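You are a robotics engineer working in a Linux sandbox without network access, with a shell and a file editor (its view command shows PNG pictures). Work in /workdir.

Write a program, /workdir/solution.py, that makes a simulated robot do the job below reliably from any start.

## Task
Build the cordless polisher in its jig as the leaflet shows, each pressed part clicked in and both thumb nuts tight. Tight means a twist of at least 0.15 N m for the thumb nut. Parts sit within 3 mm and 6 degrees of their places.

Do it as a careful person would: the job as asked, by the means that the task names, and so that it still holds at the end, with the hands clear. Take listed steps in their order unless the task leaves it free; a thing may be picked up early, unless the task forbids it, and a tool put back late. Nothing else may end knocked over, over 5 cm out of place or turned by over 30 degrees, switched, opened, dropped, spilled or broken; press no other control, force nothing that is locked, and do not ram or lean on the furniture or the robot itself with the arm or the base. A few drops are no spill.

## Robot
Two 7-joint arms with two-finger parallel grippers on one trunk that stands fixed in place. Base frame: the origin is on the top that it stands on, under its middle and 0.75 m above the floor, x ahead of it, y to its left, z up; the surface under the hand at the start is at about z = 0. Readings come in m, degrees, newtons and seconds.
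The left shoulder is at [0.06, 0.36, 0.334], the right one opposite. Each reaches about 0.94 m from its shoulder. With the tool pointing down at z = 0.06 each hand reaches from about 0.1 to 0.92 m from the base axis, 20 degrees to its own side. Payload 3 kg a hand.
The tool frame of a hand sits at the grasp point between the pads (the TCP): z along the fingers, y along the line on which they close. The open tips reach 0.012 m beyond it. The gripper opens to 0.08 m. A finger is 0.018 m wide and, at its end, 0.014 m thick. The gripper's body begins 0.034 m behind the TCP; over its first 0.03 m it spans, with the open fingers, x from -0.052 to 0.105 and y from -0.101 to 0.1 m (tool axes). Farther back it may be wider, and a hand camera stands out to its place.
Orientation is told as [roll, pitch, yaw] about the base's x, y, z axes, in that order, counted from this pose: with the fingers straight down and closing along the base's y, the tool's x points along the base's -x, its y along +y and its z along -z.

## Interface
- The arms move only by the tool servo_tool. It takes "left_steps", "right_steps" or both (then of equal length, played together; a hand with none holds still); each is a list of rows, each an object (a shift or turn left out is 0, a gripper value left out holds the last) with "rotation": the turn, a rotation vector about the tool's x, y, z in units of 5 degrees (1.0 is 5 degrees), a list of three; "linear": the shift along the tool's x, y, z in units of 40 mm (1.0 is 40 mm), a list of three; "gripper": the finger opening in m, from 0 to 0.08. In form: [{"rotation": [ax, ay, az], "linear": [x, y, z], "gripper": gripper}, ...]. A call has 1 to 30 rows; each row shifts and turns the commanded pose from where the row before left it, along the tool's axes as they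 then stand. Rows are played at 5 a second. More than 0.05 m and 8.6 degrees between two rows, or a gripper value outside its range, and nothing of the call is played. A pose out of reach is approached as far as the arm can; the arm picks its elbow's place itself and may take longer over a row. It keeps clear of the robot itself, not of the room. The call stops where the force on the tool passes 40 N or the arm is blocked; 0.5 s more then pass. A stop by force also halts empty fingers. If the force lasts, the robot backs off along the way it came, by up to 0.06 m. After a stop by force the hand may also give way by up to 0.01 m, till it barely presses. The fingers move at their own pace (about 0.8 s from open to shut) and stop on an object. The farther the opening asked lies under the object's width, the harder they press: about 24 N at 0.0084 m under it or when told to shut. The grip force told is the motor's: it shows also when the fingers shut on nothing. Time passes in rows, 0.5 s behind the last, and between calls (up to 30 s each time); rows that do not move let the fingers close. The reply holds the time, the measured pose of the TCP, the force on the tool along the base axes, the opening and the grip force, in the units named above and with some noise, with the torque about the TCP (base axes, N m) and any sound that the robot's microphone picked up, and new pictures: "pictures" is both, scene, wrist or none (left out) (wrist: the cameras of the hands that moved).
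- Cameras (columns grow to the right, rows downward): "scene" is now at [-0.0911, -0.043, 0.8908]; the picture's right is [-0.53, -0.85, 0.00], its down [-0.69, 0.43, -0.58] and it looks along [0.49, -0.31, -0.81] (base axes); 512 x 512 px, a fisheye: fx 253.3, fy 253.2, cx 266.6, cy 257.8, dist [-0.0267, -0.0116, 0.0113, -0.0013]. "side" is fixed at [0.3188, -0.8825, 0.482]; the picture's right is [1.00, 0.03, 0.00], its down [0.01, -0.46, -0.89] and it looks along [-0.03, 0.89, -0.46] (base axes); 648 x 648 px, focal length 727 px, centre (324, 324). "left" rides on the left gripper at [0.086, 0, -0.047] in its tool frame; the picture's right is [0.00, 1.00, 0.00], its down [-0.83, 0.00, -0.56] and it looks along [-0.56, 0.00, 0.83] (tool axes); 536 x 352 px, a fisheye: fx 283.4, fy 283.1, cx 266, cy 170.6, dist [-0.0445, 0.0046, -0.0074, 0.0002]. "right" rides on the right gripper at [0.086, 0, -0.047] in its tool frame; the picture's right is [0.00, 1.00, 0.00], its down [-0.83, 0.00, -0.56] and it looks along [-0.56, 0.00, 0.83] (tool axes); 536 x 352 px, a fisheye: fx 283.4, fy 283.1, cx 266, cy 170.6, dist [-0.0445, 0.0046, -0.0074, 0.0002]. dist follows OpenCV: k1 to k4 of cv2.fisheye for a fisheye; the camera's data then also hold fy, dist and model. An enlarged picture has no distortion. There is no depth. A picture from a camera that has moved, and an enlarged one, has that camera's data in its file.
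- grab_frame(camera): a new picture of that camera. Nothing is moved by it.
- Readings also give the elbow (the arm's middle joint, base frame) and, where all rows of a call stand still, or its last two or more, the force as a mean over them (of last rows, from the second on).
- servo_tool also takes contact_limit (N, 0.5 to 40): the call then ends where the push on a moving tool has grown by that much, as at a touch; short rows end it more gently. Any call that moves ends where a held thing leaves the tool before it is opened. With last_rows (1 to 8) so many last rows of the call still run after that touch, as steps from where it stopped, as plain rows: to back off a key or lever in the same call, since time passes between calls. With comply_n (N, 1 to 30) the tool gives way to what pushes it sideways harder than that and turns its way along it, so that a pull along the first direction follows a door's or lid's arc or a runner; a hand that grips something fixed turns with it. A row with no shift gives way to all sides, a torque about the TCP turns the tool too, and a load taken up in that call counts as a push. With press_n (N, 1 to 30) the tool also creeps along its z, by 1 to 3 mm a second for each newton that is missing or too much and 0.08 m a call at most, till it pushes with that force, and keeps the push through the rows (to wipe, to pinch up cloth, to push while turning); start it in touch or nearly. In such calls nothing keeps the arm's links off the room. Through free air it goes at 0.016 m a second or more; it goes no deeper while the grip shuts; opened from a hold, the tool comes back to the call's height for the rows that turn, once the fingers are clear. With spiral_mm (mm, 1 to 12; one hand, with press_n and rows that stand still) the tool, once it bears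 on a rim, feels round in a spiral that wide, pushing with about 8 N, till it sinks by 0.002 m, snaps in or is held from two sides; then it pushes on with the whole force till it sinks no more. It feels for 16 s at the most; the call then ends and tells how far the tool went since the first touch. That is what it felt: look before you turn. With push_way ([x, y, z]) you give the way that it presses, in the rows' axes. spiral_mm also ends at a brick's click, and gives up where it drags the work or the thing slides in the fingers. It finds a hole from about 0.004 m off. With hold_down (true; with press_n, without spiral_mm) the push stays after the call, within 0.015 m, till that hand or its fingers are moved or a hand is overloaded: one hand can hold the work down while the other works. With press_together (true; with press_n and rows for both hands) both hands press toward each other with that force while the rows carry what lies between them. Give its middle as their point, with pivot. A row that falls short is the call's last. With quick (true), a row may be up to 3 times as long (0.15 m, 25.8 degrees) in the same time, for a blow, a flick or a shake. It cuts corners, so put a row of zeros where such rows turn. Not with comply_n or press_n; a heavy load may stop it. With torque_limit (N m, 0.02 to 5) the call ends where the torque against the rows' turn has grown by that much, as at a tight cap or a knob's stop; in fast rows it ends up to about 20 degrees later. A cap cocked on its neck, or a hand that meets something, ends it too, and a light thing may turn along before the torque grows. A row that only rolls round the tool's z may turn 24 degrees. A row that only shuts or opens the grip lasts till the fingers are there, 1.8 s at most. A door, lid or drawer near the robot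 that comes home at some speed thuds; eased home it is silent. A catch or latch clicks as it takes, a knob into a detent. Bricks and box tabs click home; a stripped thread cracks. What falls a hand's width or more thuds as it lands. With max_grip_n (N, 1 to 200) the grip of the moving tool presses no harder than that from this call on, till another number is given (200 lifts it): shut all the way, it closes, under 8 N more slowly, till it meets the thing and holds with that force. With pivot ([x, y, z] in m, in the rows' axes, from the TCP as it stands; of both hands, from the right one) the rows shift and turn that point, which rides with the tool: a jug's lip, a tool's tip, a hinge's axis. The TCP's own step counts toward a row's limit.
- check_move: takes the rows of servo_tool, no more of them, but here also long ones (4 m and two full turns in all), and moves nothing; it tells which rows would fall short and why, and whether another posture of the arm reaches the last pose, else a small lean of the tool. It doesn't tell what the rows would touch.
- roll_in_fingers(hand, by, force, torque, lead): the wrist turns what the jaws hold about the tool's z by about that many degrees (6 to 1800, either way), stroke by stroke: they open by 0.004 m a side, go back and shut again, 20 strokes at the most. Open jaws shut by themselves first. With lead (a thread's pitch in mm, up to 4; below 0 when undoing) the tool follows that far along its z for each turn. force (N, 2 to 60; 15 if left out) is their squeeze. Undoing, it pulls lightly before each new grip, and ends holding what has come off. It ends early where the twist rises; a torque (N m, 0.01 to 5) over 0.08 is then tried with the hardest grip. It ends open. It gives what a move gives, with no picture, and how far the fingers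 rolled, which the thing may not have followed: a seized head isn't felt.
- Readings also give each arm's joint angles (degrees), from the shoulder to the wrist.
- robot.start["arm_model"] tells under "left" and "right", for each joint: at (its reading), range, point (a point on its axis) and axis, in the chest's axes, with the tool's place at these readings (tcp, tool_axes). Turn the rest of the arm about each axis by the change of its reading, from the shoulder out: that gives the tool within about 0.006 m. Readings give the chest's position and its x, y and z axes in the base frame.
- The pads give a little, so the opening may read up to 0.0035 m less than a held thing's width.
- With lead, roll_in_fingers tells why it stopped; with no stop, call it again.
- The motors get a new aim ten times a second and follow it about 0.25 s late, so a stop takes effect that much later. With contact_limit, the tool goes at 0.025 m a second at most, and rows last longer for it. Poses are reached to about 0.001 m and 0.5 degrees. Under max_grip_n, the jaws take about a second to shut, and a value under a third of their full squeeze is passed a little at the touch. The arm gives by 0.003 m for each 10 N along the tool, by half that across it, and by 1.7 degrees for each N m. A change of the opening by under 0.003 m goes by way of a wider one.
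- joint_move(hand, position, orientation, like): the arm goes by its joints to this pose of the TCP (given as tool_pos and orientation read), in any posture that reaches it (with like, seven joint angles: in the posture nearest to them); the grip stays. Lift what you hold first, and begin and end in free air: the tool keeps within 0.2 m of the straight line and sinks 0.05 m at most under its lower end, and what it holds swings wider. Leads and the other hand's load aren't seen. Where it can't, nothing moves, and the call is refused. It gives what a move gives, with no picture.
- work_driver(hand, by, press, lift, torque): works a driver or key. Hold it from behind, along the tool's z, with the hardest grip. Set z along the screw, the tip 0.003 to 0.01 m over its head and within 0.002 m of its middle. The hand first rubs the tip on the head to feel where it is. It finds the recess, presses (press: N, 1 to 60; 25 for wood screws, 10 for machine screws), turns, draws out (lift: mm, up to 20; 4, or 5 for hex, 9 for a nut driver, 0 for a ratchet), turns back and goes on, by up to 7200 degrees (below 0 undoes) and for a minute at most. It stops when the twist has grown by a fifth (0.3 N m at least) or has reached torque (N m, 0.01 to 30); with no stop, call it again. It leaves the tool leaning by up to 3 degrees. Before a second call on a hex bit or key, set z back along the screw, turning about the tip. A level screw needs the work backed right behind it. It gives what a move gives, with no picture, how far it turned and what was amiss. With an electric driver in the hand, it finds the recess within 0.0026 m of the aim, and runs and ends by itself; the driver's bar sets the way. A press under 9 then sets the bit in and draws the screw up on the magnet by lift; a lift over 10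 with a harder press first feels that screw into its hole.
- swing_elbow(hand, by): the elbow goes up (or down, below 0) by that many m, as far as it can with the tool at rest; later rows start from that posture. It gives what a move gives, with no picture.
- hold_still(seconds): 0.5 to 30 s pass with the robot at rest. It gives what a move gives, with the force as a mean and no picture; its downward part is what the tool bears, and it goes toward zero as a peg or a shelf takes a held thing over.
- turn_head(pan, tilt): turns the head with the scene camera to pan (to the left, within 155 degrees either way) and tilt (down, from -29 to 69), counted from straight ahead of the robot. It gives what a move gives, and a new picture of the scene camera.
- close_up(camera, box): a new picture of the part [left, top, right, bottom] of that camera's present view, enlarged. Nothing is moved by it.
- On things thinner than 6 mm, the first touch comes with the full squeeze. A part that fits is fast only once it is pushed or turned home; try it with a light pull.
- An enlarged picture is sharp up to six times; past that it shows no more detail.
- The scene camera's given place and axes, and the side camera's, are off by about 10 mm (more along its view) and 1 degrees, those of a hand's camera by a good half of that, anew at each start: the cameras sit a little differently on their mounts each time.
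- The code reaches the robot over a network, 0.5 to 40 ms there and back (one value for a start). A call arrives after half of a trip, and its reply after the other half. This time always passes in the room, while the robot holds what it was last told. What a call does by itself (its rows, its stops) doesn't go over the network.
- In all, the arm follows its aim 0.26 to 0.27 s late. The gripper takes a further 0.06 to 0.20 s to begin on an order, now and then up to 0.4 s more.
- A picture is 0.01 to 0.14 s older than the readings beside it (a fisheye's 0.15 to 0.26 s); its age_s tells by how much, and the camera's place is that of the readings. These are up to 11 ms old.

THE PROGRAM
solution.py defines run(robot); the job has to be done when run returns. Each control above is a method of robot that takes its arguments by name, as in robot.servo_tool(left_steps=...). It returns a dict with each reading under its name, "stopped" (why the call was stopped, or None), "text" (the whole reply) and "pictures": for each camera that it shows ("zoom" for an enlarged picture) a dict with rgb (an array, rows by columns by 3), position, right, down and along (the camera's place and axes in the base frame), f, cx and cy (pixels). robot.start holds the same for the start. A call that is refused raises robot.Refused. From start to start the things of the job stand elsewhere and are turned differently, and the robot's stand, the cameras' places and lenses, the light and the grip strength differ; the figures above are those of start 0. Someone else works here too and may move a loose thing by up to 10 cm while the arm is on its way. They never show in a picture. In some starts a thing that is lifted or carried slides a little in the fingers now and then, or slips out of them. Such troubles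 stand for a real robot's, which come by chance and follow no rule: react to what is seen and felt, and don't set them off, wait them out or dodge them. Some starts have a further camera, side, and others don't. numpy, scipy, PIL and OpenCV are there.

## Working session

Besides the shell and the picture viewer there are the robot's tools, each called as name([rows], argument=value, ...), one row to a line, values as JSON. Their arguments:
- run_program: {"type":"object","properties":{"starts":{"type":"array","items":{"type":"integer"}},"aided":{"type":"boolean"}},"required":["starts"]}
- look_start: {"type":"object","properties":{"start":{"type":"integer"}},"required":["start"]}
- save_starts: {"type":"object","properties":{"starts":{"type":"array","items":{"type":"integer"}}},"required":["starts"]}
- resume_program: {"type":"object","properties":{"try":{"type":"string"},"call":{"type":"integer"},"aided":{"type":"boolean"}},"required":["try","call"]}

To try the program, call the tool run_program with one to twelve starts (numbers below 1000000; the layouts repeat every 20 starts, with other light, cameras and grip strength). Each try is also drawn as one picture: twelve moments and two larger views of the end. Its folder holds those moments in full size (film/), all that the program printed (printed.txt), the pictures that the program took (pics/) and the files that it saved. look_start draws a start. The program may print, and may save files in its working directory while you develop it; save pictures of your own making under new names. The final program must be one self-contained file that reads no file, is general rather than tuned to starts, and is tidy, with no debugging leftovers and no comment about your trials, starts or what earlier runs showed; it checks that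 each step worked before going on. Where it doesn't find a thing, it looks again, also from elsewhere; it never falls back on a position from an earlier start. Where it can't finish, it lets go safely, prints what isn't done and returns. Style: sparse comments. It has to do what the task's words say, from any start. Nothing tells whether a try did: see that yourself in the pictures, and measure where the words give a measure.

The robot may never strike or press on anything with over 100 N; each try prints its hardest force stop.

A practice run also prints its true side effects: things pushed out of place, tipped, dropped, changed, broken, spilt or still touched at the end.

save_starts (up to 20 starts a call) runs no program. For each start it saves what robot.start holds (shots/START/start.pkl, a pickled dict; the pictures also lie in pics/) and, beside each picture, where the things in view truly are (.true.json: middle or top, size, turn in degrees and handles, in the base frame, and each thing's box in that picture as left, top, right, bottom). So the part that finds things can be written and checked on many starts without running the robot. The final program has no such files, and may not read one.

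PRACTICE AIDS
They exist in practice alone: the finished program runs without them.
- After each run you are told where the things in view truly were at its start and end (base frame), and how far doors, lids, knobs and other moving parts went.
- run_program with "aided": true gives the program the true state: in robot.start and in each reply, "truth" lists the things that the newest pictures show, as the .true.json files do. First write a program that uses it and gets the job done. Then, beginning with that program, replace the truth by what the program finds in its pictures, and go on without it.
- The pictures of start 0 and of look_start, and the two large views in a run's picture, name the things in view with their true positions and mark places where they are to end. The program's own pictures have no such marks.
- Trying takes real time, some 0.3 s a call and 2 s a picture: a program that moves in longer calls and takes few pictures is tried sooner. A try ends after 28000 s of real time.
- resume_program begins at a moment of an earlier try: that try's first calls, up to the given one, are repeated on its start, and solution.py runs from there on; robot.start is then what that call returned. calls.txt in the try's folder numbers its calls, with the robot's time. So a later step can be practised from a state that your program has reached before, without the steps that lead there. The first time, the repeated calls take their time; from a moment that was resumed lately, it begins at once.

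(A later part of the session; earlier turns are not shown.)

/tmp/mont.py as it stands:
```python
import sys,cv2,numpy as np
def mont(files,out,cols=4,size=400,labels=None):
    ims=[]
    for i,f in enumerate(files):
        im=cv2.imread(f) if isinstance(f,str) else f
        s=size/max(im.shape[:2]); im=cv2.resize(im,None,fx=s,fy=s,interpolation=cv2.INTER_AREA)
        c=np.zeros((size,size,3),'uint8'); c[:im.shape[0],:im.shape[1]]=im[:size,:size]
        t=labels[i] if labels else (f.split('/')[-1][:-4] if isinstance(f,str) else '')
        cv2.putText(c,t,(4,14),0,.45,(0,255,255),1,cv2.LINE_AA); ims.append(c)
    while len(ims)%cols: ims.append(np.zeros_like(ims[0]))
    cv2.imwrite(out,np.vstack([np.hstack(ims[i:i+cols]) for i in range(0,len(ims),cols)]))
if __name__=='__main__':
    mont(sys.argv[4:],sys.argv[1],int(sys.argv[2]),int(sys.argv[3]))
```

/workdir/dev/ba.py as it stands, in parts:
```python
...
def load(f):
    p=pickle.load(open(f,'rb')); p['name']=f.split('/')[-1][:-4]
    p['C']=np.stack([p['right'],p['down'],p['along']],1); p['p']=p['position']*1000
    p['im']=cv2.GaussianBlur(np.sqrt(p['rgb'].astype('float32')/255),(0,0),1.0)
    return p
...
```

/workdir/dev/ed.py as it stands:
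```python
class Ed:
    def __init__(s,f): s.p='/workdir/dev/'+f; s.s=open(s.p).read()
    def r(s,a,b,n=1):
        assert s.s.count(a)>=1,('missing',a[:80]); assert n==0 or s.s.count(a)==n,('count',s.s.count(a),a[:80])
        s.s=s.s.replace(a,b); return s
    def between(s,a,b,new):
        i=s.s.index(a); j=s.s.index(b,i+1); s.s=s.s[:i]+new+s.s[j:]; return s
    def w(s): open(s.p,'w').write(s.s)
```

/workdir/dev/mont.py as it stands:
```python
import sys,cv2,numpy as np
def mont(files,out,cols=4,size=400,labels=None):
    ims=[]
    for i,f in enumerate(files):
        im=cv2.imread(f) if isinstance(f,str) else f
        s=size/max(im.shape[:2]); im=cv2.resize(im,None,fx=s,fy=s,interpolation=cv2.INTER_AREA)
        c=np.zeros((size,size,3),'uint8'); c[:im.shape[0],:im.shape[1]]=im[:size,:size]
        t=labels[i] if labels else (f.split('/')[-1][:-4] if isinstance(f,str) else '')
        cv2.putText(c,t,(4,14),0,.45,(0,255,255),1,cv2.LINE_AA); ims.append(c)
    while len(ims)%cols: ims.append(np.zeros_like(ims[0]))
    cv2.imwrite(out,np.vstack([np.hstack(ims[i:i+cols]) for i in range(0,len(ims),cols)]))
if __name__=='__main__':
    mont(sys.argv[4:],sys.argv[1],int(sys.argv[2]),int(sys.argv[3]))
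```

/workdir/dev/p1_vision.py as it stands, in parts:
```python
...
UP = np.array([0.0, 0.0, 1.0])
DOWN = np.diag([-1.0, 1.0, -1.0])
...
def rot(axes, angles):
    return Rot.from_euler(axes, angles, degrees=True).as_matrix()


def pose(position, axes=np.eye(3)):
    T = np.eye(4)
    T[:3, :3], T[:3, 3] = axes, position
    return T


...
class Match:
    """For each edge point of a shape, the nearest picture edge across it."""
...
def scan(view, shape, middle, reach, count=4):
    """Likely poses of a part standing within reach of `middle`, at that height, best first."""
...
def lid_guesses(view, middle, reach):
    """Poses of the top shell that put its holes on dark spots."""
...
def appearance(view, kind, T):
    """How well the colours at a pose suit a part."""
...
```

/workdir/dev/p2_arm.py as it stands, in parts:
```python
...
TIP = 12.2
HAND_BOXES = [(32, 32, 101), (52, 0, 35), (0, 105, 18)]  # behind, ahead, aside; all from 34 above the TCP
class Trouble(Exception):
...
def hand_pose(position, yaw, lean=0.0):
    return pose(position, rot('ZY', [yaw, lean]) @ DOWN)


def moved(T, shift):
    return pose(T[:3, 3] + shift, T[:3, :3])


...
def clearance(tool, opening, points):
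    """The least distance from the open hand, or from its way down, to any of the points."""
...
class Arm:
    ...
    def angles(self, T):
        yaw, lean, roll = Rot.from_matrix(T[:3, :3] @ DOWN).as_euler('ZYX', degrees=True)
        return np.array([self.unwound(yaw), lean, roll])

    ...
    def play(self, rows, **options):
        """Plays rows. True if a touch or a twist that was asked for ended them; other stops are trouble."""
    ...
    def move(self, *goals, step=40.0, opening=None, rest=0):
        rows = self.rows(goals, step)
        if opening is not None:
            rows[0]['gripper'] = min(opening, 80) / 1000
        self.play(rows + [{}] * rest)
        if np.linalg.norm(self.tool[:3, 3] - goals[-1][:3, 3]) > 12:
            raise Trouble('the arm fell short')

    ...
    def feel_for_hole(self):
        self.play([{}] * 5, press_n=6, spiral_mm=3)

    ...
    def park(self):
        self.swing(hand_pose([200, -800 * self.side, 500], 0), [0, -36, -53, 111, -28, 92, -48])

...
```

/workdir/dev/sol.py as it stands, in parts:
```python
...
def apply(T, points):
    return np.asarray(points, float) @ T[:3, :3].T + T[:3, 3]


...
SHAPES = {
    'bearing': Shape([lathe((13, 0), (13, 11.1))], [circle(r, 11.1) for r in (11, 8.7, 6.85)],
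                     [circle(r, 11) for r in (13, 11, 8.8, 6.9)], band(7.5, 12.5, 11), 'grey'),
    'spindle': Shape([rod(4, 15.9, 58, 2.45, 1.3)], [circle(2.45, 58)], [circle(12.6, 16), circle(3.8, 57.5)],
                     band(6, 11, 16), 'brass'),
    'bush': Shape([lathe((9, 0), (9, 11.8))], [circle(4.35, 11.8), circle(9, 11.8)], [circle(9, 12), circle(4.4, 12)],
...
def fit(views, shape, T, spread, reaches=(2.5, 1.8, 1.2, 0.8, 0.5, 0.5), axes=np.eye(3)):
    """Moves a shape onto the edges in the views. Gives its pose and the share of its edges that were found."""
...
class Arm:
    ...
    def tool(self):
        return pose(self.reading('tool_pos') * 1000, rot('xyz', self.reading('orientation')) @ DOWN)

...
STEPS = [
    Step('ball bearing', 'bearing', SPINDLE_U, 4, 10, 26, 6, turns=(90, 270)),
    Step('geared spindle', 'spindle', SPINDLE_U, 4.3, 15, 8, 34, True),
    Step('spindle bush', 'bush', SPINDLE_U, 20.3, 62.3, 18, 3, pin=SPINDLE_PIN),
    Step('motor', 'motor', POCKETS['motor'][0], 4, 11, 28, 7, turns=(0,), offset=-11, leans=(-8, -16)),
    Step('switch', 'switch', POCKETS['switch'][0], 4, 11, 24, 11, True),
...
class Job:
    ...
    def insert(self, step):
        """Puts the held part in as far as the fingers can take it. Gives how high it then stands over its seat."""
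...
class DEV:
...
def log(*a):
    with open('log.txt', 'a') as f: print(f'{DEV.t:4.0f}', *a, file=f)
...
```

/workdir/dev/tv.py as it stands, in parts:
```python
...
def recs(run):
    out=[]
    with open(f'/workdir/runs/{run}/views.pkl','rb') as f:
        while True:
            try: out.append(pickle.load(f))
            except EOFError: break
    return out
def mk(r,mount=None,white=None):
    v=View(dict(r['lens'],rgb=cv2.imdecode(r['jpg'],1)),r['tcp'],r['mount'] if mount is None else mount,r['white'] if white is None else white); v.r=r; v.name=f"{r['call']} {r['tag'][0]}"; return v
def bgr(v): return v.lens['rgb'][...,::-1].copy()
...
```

```bash
cd /workdir; cat > /tmp/h1.py <<'E'
import sys; sys.path.insert(0,'/workdir/dev')
from tv import *
from sol import STEPS
NAME={s.kind:s for s in STEPS}
rows=[]
for s in range(5,13):
    run=f'022_start{s}'; R=recs(run); prev=None
    for r in R:
        if r['tag'][0]!='hold': 
            continue
        k=r['tag'][1]; st=NAME[k]; v=mk(r); exp=r['tag'][2]
        first = v.tool[2,3]<60
        if first: held=exp
        th=r['truth']
        while isinstance(th,dict): th=th.get('things') or next(iter(th.values()))
        th=[t for t in th if t['name'] in st.name]
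        if not th: continue
        mid=apply(v.tool@held,[5*(k=='motor'),0,st.height/2])
        t=min(th,key=lambda t:np.linalg.norm(np.array(t['centre'])*1000-mid))
        off=(np.array(t['centre'])*1000-mid)@v.tool[:3,:3]
        T1,s1=fit([v],SHAPES[k],v.tool@held,[2,0.3,0,0,0,0.5*bool(SHAPES[k].period)],axes=v.tool[:3,:3])
        T2,s2=fit([v],SHAPES[k],v.tool@held,[2,0.3,2,0,0,0.5*bool(SHAPES[k].period)],axes=v.tool[:3,:3])
        d1=(np.linalg.inv(v.tool)@T1-held)[:3,3]; d2=(np.linalg.inv(v.tool)@T2-held)[:3,3]
        rows.append((s,k,first,off,d1,s1,d2,s2))
        print(s,r['hand'][0],'%-8s'%k,'grip' if first else 'air ','true',off,'x-only',d1[:2],round(s1,2),'xz',d2,round(s2,2),t['tilt'])
pickle.dump(rows,open('/tmp/h1.pkl','wb'))
E
python /tmp/h1.py
```

```text
5 r bearing  grip true [-0.15  0.59 -0.45] x-only [-0.91  0.2 ] 0.91 xz [-0.27  0.23 -0.45] 0.94 1
6 r bearing  grip true [-0.02 -0.57 -0.25] x-only [ 0.1  -0.09] 0.97 xz [ 0.05 -0.09  0.03] 0.97 0
6 r bearing  air  true [-0.26  0.27  0.65] x-only [ 0.1  -0.11] 0.95 xz [ 0.03 -0.11  0.05] 0.95 0
6 r spindle  grip true [0.13 0.67 0.2 ] x-only [-1.41  0.13] 0.64 xz [-0.11  0.01 -0.57] 0.65 1
6 r spindle  air  true [-0.58 -0.24  0.29] x-only [-0.74 -0.02] 0.63 xz [-0.36 -0.01 -0.38] 0.62 0
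6 r bush     grip true [0.39 0.02 0.1 ] x-only [-0.06  0.11] 0.76 xz [-0.98  0.1   0.66] 0.78 1
6 r bush     grip true [-0.55  0.07  0.1 ] x-only [ 0.34 -0.14] 0.93 xz [ 0.61 -0.16 -0.17] 0.94 0
6 r bush     air  true [0.09 0.28 0.4 ] x-only [ 0.23 -0.21] 0.9 xz [-0.6  -0.15  0.53] 0.9 0
7 r bearing  grip true [ 0.46  0.38 -0.25] x-only [-0.22  0.52] 0.95 xz [-0.13  0.51 -0.05] 0.95 0
7 r bearing  air  true [1.01 0.1  0.45] x-only [-0.22  0.52] 0.96 xz [-0.16  0.52 -0.04] 0.96 0
7 r spindle  grip true [0.79 0.42 0.2 ] x-only [-1.48  0.83] 0.66 xz [ 0.37  0.58 -0.69] 0.67 1
7 r spindle  air  true [1.15 0.05 0.5 ] x-only [-0.32  0.62] 0.63 xz [ 0.13  0.58 -0.56] 0.66 0
7 r bush     grip true [ 0.96 -0.44  0.1 ] x-only [-0.39  0.65] 0.91 xz [-0.48  0.68  0.05] 0.91 0
7 r bush     air  true [ 1.36 -0.28 -0.5 ] x-only [-0.38  0.61] 0.86 xz [-0.27  0.6  -0.06] 0.86 0
7 r motor    grip true [ 0.57 -0.14 -0.11] x-only [-0.98  0.6 ] 0.71 xz [-0.15  0.56 -0.63] 0.81 0
7 r motor    air  true [ 0.53  0.08 -0.06] x-only [-0.87  0.8 ] 0.68 xz [-0.15  0.54 -0.66] 0.76 0
8 r bearing  grip true [-0.07 -0.3  -0.45] x-only [-0.38 -0.02] 0.96 xz [-0.68 -0.03  0.21] 0.96 0
8 r bearing  air  true [-0.18 -0.22 -0.25] x-only [-0.42 -0.02] 0.97 xz [-0.7  -0.03  0.21] 0.98 0
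8 r spindle  grip true [ 4.12  0.56 -5.31] x-only [ 0.04 -0.28] 0.77 xz [ 1.89 -0.27 -0.89] 0.79 0
8 r spindle  air  true [ 3.35  0.26 -6.1 ] x-only [-0.22 -0.31] 0.71 xz [-0.61 -0.32  0.26] 0.73 0
8 r bush     grip true [-0.79 -0.13 -1.1 ] x-only [-2.42 -0.06] 0.8 xz [-2.85 -0.05  0.28] 0.8 0
8 r bush     air  true [-1.17  0.06 -0.8 ] x-only [-2.43 -0.07] 0.87 xz [-2.48 -0.07  0.03] 0.87 1
8 r motor    grip true [ 0.49 -0.4  -0.26] x-only [-0.27 -0.07] 0.7 xz [-0.18 -0.09 -0.08] 0.69 0
8 r motor    air  true [ 0.04 -0.2  -0.35] x-only [-0.26 -0.04] 0.75 xz [-0.4  -0.04  0.12] 0.75 0
8 r switch   grip true [ 0.33  0.57 -0.5 ] x-only [-0.15  0.06] 0.89 xz [-0.95  0.04  0.61] 0.89 0
8 r switch   grip true [-0.02 -0.24 -0.5 ] x-only [-0.47 -0.19] 0.84 xz [-0.54 -0.19  0.04] 0.85 1
8 r switch   air  true [-0.12 -0.45 -0.1 ] x-only [-0.42 -0.2 ] 0.83 xz [-0.24 -0.19 -0.13] 0.85 1
8 r speed    grip true [ 0.32  0.06 -0.5 ] x-only [ 0.11 -0.09] 0.77 xz [ 0.67 -0.09 -0.35] 0.8 0
8 r speed    air  true [0.32 0.36 0.5 ] x-only [-0.02 -0.03] 0.91 xz [-0.13 -0.03  0.08] 0.9 0
8 r battery  grip true [ 0.17 -0.39 -0.1 ] x-only [-0.79 -0.16] 0.93 xz [-0.61 -0.15 -0.18] 0.92 0
8 r battery  air  true [0.36 0.2  0.3 ] x-only [-0.73 -0.05] 0.96 xz [-0.78 -0.06  0.06] 0.97 0
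8 l lid      grip true [-0.22  0.14  0.  ] x-only [-0.47 -0.11] 0.63 xz [ 0.84 -0.01 -0.66] 0.95 0
8 l lid      air  true [-0.63  0.05 -0.3 ] x-only [-0.5   0.05] 0.62 xz [ 0.86 -0.02 -0.65] 0.94 0
8 l nut      grip true [-0.25 -0.07  0.05] x-only [-0.55  0.02] 0.98 xz [-0.77  0.02  0.14] 0.98 0
8 l nut      air  true [-0.58  0.36 -0.05] x-only [-0.56 -0.02] 0.91 xz [-0.72 -0.01  0.1 ] 0.92 0
8 l nut      grip true [-0.12  0.13  0.05] x-only [0.05 0.04] 0.94 xz [-0.15  0.04  0.12] 0.95 0
8 l nut      air  true [-0.15  0.37  0.66] x-only [0.04 0.05] 0.92 xz [-0.3   0.06  0.21] 0.89 0
8 l button   grip true [-0.52  0.29  0.2 ] x-only [ 0.01 -0.01] 0.0 xz [ 0.01 -0.01  0.  ] 0.0 0
8 l button   air  true [-0.73  0.17 -0.  ] x-only [-0.94  0.01] 0.94 xz [-0.3   0.   -0.38] 0.94 0
9 r bearing  grip true [ 0.37 -0.16 -0.05] x-only [-0.12  0.01] 0.98 xz [ 0.02  0.   -0.1 ] 0.98 0
9 r bearing  air  true [0.72 0.54 0.55] x-only [-0.1 -0. ] 0.96 xz [ 0.04 -0.01 -0.1 ] 0.96 0
9 r spindle  grip true [ 0.05 -0.44 -0.6 ] x-only [-2.99  0.48] 0.62 xz [ 0.2   0.1  -1.25] 0.7 1
9 r spindle  air  true [-0.19  0.19 -0.  ] x-only [-2.81  0.44] 0.64 xz [ 0.01  0.15 -1.23] 0.63 0
9 r bush     grip true [-0.05 -0.14  0.3 ] x-only [-1.62  0.06] 0.88 xz [-1.6   0.06 -0.02] 0.88 1
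9 r bush     air  true [-0.01 -0.39  0.4 ] x-only [-1.57  0.14] 0.8 xz [-1.43  0.13 -0.1 ] 0.79 1
9 r motor    grip true [ 0.14 -0.53  0.26] x-only [-0.53  0.07] 0.81 xz [-0.2   0.01 -0.25] 0.78 0
9 r motor    air  true [0.61 0.48 0.3 ] x-only [-0.4   0.12] 0.73 xz [-0.05  0.07 -0.31] 0.73 0
10 r bearing  grip true [-0.54 -0.4  -0.35] x-only [-0.4  -0.07] 0.96 xz [-0.3  -0.07 -0.07] 0.96 0
10 r bearing  air  true [-0.4   0.21  0.45] x-only [-0.06 -0.06] 0.94 xz [-0.44 -0.07  0.28] 0.97 0
10 r spindle  grip true [0.17 0.7  0.1 ] x-only [-0.69  0.  ] 0.82 xz [ 0.    0.04 -0.28] 0.81 0
10 r spindle  air  true [0.43 0.54 0.7 ] x-only [-0.64  0.02] 0.65 xz [-0.01  0.05 -0.26] 0.68 0
10 r bush     grip true [-1.77 -0.03 -1.01] x-only [-2.1   0.05] 0.84 xz [-1.98  0.05 -0.08] 0.83 2
10 r bush     air  true [-1.08  0.05 -0.31] x-only [-2.02 -0.05] 0.86 xz [-1.63 -0.03 -0.26] 0.86 2
10 r motor    grip true [ 0.02 -0.24 -0.04] x-only [-0.64 -0.07] 0.75 xz [-0.05 -0.07 -0.49] 0.76 0
10 r motor    air  true [ 0.13  0.12 -0.38] x-only [-0.56 -0.03] 0.74 xz [-0.25 -0.04 -0.27] 0.77 0
10 r switch   grip true [ 0.31  0.42 -0.39] x-only [-0.47  0.12] 0.84 xz [-0.15  0.13 -0.17] 0.83 1
10 r switch   air  true [ 0.21  0.41 -0.29] x-only [-0.35  0.13] 0.77 xz [ 0.47  0.12 -0.6 ] 0.79 0
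10 r speed    grip true [ 0.35  0.58 -0.4 ] x-only [-0.37 -0.02] 0.88 xz [ 0.19  0.07 -0.45] 0.92 0
10 r speed    air  true [ 0.45  0.48 -0.6 ] x-only [-0.42  0.11] 0.8 xz [ 0.43  0.05 -0.68] 0.89 0
10 r battery  grip true [ 0.09 -0.6   0.  ] x-only [-0.3  -0.24] 0.86 xz [ 0.01 -0.18 -0.48] 0.97 0
10 r battery  air  true [-0.1   0.18  0.11] x-only [-0.2  -0.17] 0.92 xz [-0.07 -0.17 -0.14] 0.95 0
10 l lid      grip true [0.63 0.27 0.1 ] x-only [-0.92 -0.3 ] 0.8 xz [ 0.87 -0.35 -0.69] 0.98 0
10 l lid      grip true [ 0.63 -0.47  0.1 ] x-only [ 0.02 -0.4 ] 0.85 xz [ 0.78 -0.39 -0.3 ] 0.98 0
10 l lid      air  true [1.04 0.28 0.3 ] x-only [ 0.04 -0.4 ] 0.85 xz [ 0.81 -0.41 -0.27] 0.93 0
10 l nut      grip true [-0.93 -0.23  0.15] x-only [-1.   -0.31] 0.75 xz [-1.85 -0.29  0.41] 0.78 0
10 l nut      air  true [-0.45  0.2   0.45] x-only [-1.04 -0.28] 0.89 xz [-1.95 -0.34  0.44] 0.87 0
10 l nut      grip true [ 0.52 -0.02  0.15] x-only [ 0.46 -0.32] 0.92 xz [ 0.   -0.28  0.25] 0.95 0
10 l nut      air  true [0.25 0.1  0.15] x-only [ 0.45 -0.36] 0.88 xz [-0.46 -0.26  0.47] 0.92 0
11 r bearing  grip true [-0.01 -0.58 -0.65] x-only [-0.33  0.15] 0.95 xz [ 0.27  0.18 -0.42] 0.94 0
11 r bearing  air  true [-0.17 -0.09 -0.05] x-only [-0.31  0.16] 0.97 xz [ 0.13  0.18 -0.33] 0.96 0
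11 r spindle  grip true [ 0.11  0.21 -0.2 ] x-only [-1.39  0.11] 0.73 xz [ 0.    0.07 -0.52] 0.69 1
11 r spindle  air  true [-0.22 -0.2  -0.  ] x-only [-1.09  0.05] 0.69 xz [-0.23  0.11 -0.42] 0.68 1
11 r bush     grip true [-0.83 -0.41 -1.3 ] x-only [-1.59  0.12] 0.83 xz [-1.64  0.11  0.03] 0.82 0
11 r bush     air  true [-1.11 -0.45 -0.81] x-only [-1.53  0.13] 0.83 xz [-1.11  0.16 -0.3 ] 0.82 1
12 r bearing  grip true [ 1.   -0.42 -0.35] x-only [-1.2   0.66] 0.9 xz [-0.02  0.63 -0.79] 0.96 0
12 r bearing  air  true [1.43 0.63 0.34] x-only [-1.15  0.66] 0.96 xz [-0.1   0.62 -0.75] 0.97 0
12 r bearing  grip true [ 0.68  0.46 -0.35] x-only [-1.32  0.64] 0.93 xz [-0.37  0.61 -0.66] 0.94 0
12 r bearing  air  true [ 0.89 -0.1  -0.16] x-only [-1.28  0.65] 0.96 xz [-0.4   0.6  -0.63] 0.95 0
12 r spindle  grip true [ 4.1  -0.34 -5.51] x-only [-0.69  0.92] 0.59 xz [ 0.07  0.87 -0.67] 0.61 0
12 r spindle  air  true [ 4.23  0.14 -5.69] x-only [-1.88  1.  ] 0.56 xz [-0.48  0.91 -0.92] 0.61 0
```

View /workdir/start0/pics/000_side.png

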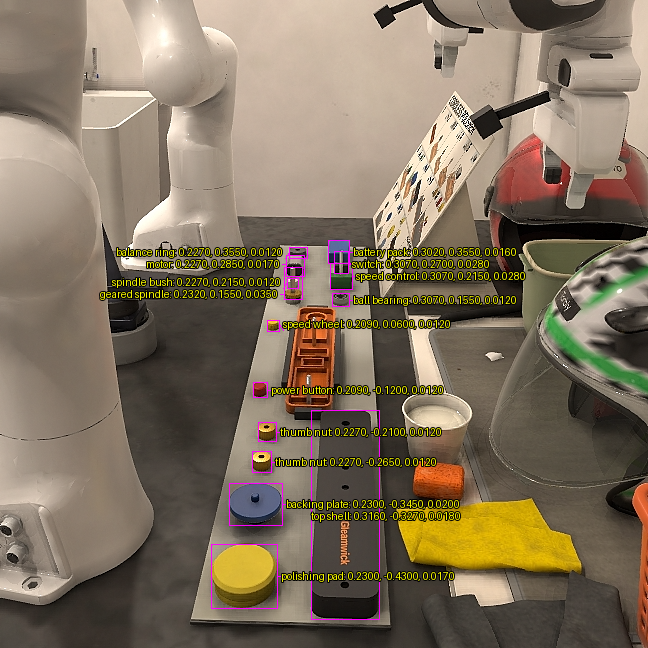

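```bash
cd /workdir; python - <<'E'
import json,glob,collections
seen=collections.defaultdict(set)
for f in glob.glob('shots/*/pics/*.true.json')+glob.glob('shots/*/*.true.json'):
    d=json.load(open(f))
    d=d if isinstance(d,list) else d.get('things',d)
    for t in d:
        seen[t['name']].add((tuple(t.get('centre')),tuple(t.get('size',())),t.get('yaw'),t.get('tilt')))
for k,v in seen.items(): print(k,len(v),list(v)[:2])
E
python - <<'E'
import sys; sys.path.insert(0,'/workdir/dev')
from tv import *
R=[r for r in recs('022_start10') if r['tag'][0]=='survey']
mont([bgr(mk(r)) for r in R[:6]],'/tmp/m.png',3,420)
E
```

```text
ball bearing 1 [((0.307, 0.155, 0.012), (0.026, 0.026, 0.011), -90.0, 0)]
spindle bush 1 [((0.227, 0.215, 0.012), (0.018, 0.018, 0.012), -90.0, 0)]
motor 1 [((0.227, 0.285, 0.017), (0.054, 0.028, 0.022), -90.0, 0)]
battery pack 1 [((0.302, 0.355, 0.016), (0.068, 0.038, 0.02), -90.0, 0)]
top shell 1 [((0.316, -0.327, 0.018), (0.274, 0.056, 0.024), -90.0, 0)]
balance ring 1 [((0.227, 0.355, 0.012), (0.032, 0.032, 0.012), -90.0, 0)]
geared spindle 1 [((0.232, 0.155, 0.035), (0.027, 0.027, 0.058), -90.0, 0)]
speed control 1 [((0.307, 0.215, 0.028), (0.018, 0.036, 0.043), -90.0, 0)]
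switch 1 [((0.307, 0.27, 0.028), (0.016, 0.024, 0.043), -90.0, 0)]
thumb nut 2 [((0.227, -0.21, 0.012), (0.02, 0.02, 0.012), -90.0, 0), ((0.227, -0.265, 0.012), (0.02, 0.02, 0.012), -90.0, 0)]
speed wheel 1 [((0.209, 0.06, 0.012), (0.016, 0.016, 0.011), -90.0, 0)]
power button 1 [((0.209, -0.12, 0.012), (0.017, 0.017, 0.012), -90.0, 0)]
backing plate 1 [((0.23, -0.345, 0.02), (0.05, 0.05, 0.027), -90.0, 0)]
polishing pad 1 [((0.23, -0.43, 0.017), (0.056, 0.056, 0.022), -90.0, 0)]
white helmet right vent slider 1 [((0.702, -0.182, 0.246), (), None, None)]
red helmet right vent slider 1 [((0.643, 0.419, 0.207), (), None, None)]
```

View /tmp/m.png

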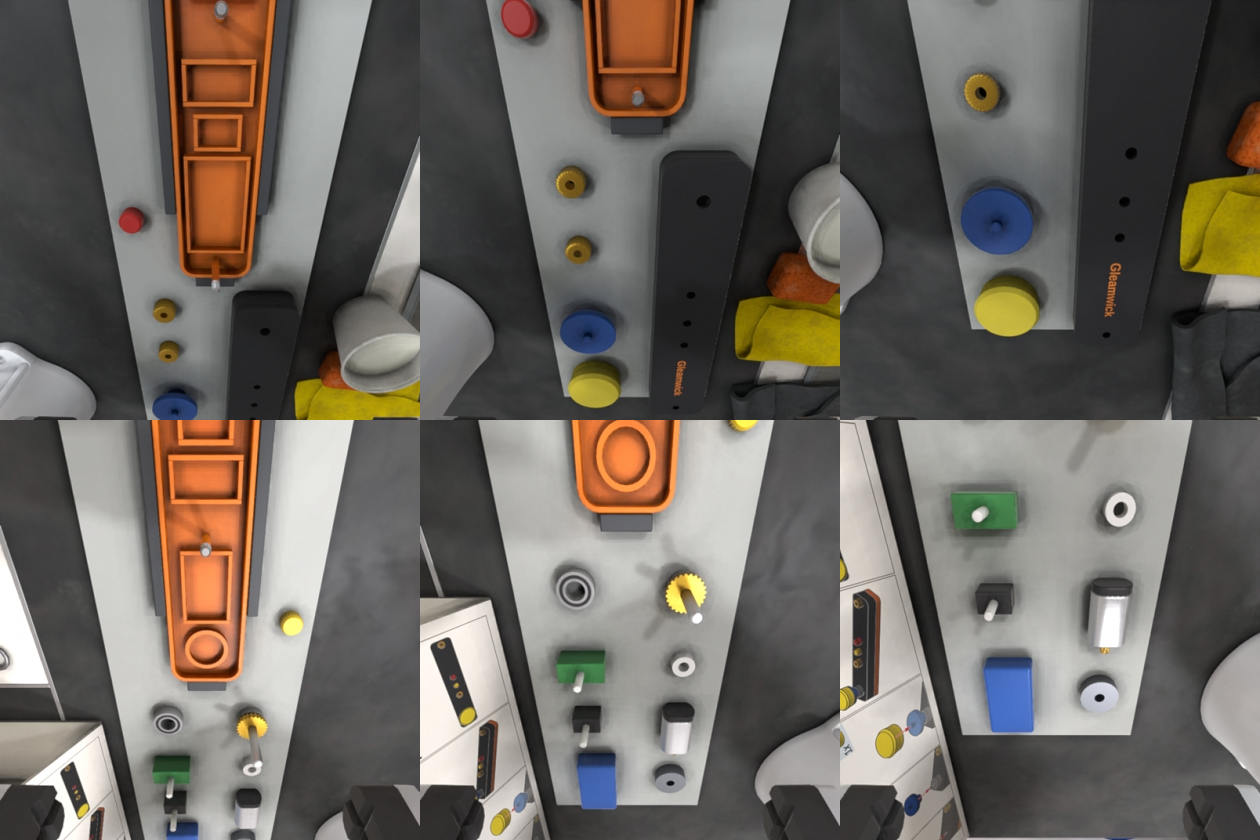

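```bash
cd /workdir; cp -r dev /workdir/dev_bak1; cat > /tmp/e1.py <<'E'
import sys; sys.path.insert(0,'/workdir/dev')
from ed import Ed
e=Ed('p1_vision.py')
e.r('''from dataclasses import dataclass
''','''import time
from dataclasses import dataclass
''')
e.r('''def heading(T):''','''def moved(T, shift):
    return pose(T[:3, 3] + shift, T[:3, :3])


def at_height(T, z):
    return moved(T, (z - T[2, 3]) * UP)


def tilt(T):
    return np.degrees(np.arccos(np.clip(T[2, 2], -1, 1)))


def heading(T):''')
e.r('''def find_housing(''','''def find_in_space(views, kind, middle, reach):
    """Candidates for a part that may stand at any height and lean, from two views, as (merit, pose)."""
    shape, starts, found = SHAPES[kind], [], []
    top, turn = shape.face[0, 2] * UP, 8 * bool(shape.period)

    def judged(T, lean):
        T, support = fit(views, shape, T, [5, 5, 5, lean, lean, turn])
        return support * min(appearance(view, kind, T) for view in views), T
    for view, other in permutations(views, 2):
        for T in lid_guesses(view, middle, reach) if kind == 'lid' else scan(view, shape, middle, reach):
            ray = T[:3, 3] + top - view.camera[:3, 3]
            along = [moved(T, ray * rise / ray[2]) for rise in range(-18, 46, 3)]
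            starts += sorted(((appearance(view, kind, T) * appearance(other, kind, T) * Match(other, shape, T, 1.5).fit(), T)
                              for T in along), key=lambda start: -start[0])[:2]
    for _, T in sorted(starts, key=lambda start: -start[0])[:8]:
        tries = [judged(T, 0), judged(T, 10)]
        if max(merit for merit, _ in tries + found) < 0.8:
            leans = [rot('ZY', [a, 22]) @ rot('z', -a) for a in range(0, 360, 60)]
            tries += [judged(pose(T[:3, 3] + top - lean @ top, lean @ T[:3, :3]), 10) for lean in leans]
        found.append(max(tries, key=lambda t: t[0] + 0.04 * (tilt(t[1]) < 0.1)))
    return sorted(found, key=lambda f: -f[0])


def find_housing(''')
e.r('''    def support(self, T):
''','''    def fit(self):
        return self.weight.sum() / max(len(self.weight), 1) * self.seen

    def support(self, T):
''')
e.w()

e=Ed('p2_arm.py')
e.between('def moved(T, shift)','def clearance','')
e.between('def clearance','class Link','''def clearance(tool, opening, points, load=None):
    """The least distance from the hand with its load, or from their way down, to any of the points."""
    x, y, z = apply(np.linalg.inv(tool), points).T
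    y = abs(y)
    boxes = [(b, a, -w, w, -34) for b, a, w in HAND_BOXES]
    boxes += [(w, w, opening / 2, opening / 2 + t, end) for w, t, end in ((9, 15, TIP), (10, 20, -4), (11, 27, -16))]
    if load is not None:
        boxes.append((-load[:, 0].min(), load[:, 0].max(), 0, abs(load[:, 1]).max(), load[:, 2].max()))
    gaps = [np.linalg.norm(np.maximum([np.maximum(-behind - x, x - ahead), np.maximum(near - y, y - far), z - end], 0), axis=0)
            for behind, ahead, near, far, end in boxes]
    return float(np.min(gaps, initial=100))


''')
e.between('    def rows(self','    def plumb','''    def path(self, goals, step=40.0, turn=8.0):
        """The poses from here through the goals, at most a step and a turn apart."""
        path = [self.tool]
        for goal in goals:
            start, a, b = path[-1][:3, 3], self.angles(path[-1]), self.angles(goal)
            count = int(np.ceil(max(np.linalg.norm(goal[:3, 3] - start) / step, np.linalg.norm(b - a) / turn, 1) - 0.01))
            path += [pose(start + k * (goal[:3, 3] - start), rot('ZYX', a + k * (b - a)) @ DOWN)
                     for k in np.arange(1, count + 1) / count]
        return path

    def rows(self, goals, step=40.0, turn=8.0):
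        path = self.path(goals, step, turn)
        changes = [np.linalg.inv(before) @ after for before, after in zip(path, path[1:])]
        return [{'linear': (change[:3, 3] / 40).tolist(),
                 'rotation': (Rot.from_matrix(change[:3, :3]).as_rotvec(degrees=True) / 5).tolist()} for change in changes]

''')
e.r('''    def feel_for_hole(self):
        self.play([{}] * 5, press_n=6, spiral_mm=3)
''','''    def feel_for_hole(self):
        before = self.tool
        self.play([{}] * 5, press_n=6, spiral_mm=3)
        log('   SPIRAL', (self.tool - before)[:3, 3])  #DEV
        if np.hypot(*(self.tool - before)[:2, 3]) > 4.5:
            raise Trouble('the hand slid off while feeling for the hole')
''')
e.r('''    def come(self, z):
        """Goes over the work with the elbow up."""
        T = hand_pose([300, 130 * self.side, z], 90 * self.side)
''','''    def over_work(self, z):
        return hand_pose([300, 130 * self.side, z], 90 * self.side)

    def come(self, z):
        """Goes over the work with the elbow up."""
        T = self.over_work(z)
''')
e.r('''    def park(self):
''','''    def park(self):
        if self.side * self.tool[1, 3] > 150:
            self.move(self.over_work(self.tool[2, 3]))
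''')
e.r('''        reply = self.link('close_up', camera=self.hand, box=[u - half, v - half, u + half, v + half])
''','''        for _ in range(3):
            before = self.tool
            time.sleep(0.3)  # a picture is up to 0.26 s older than its readings
            reply = self.link('close_up', camera=self.hand, box=[u - half, v - half, u + half, v + half])
            if np.linalg.norm((self.tool - before)[:3, 3]) < 0.45:
                break
            log('   moving', (self.tool - before)[:3, 3])  #DEV
''')
e.w()
E
python /tmp/e1.py; grep -n "def moved\|def at_height" dev/p*.py
```

```text
dev/p1_vision.py:36:def moved(T, shift):
dev/p1_vision.py:40:def at_height(T, z):
```

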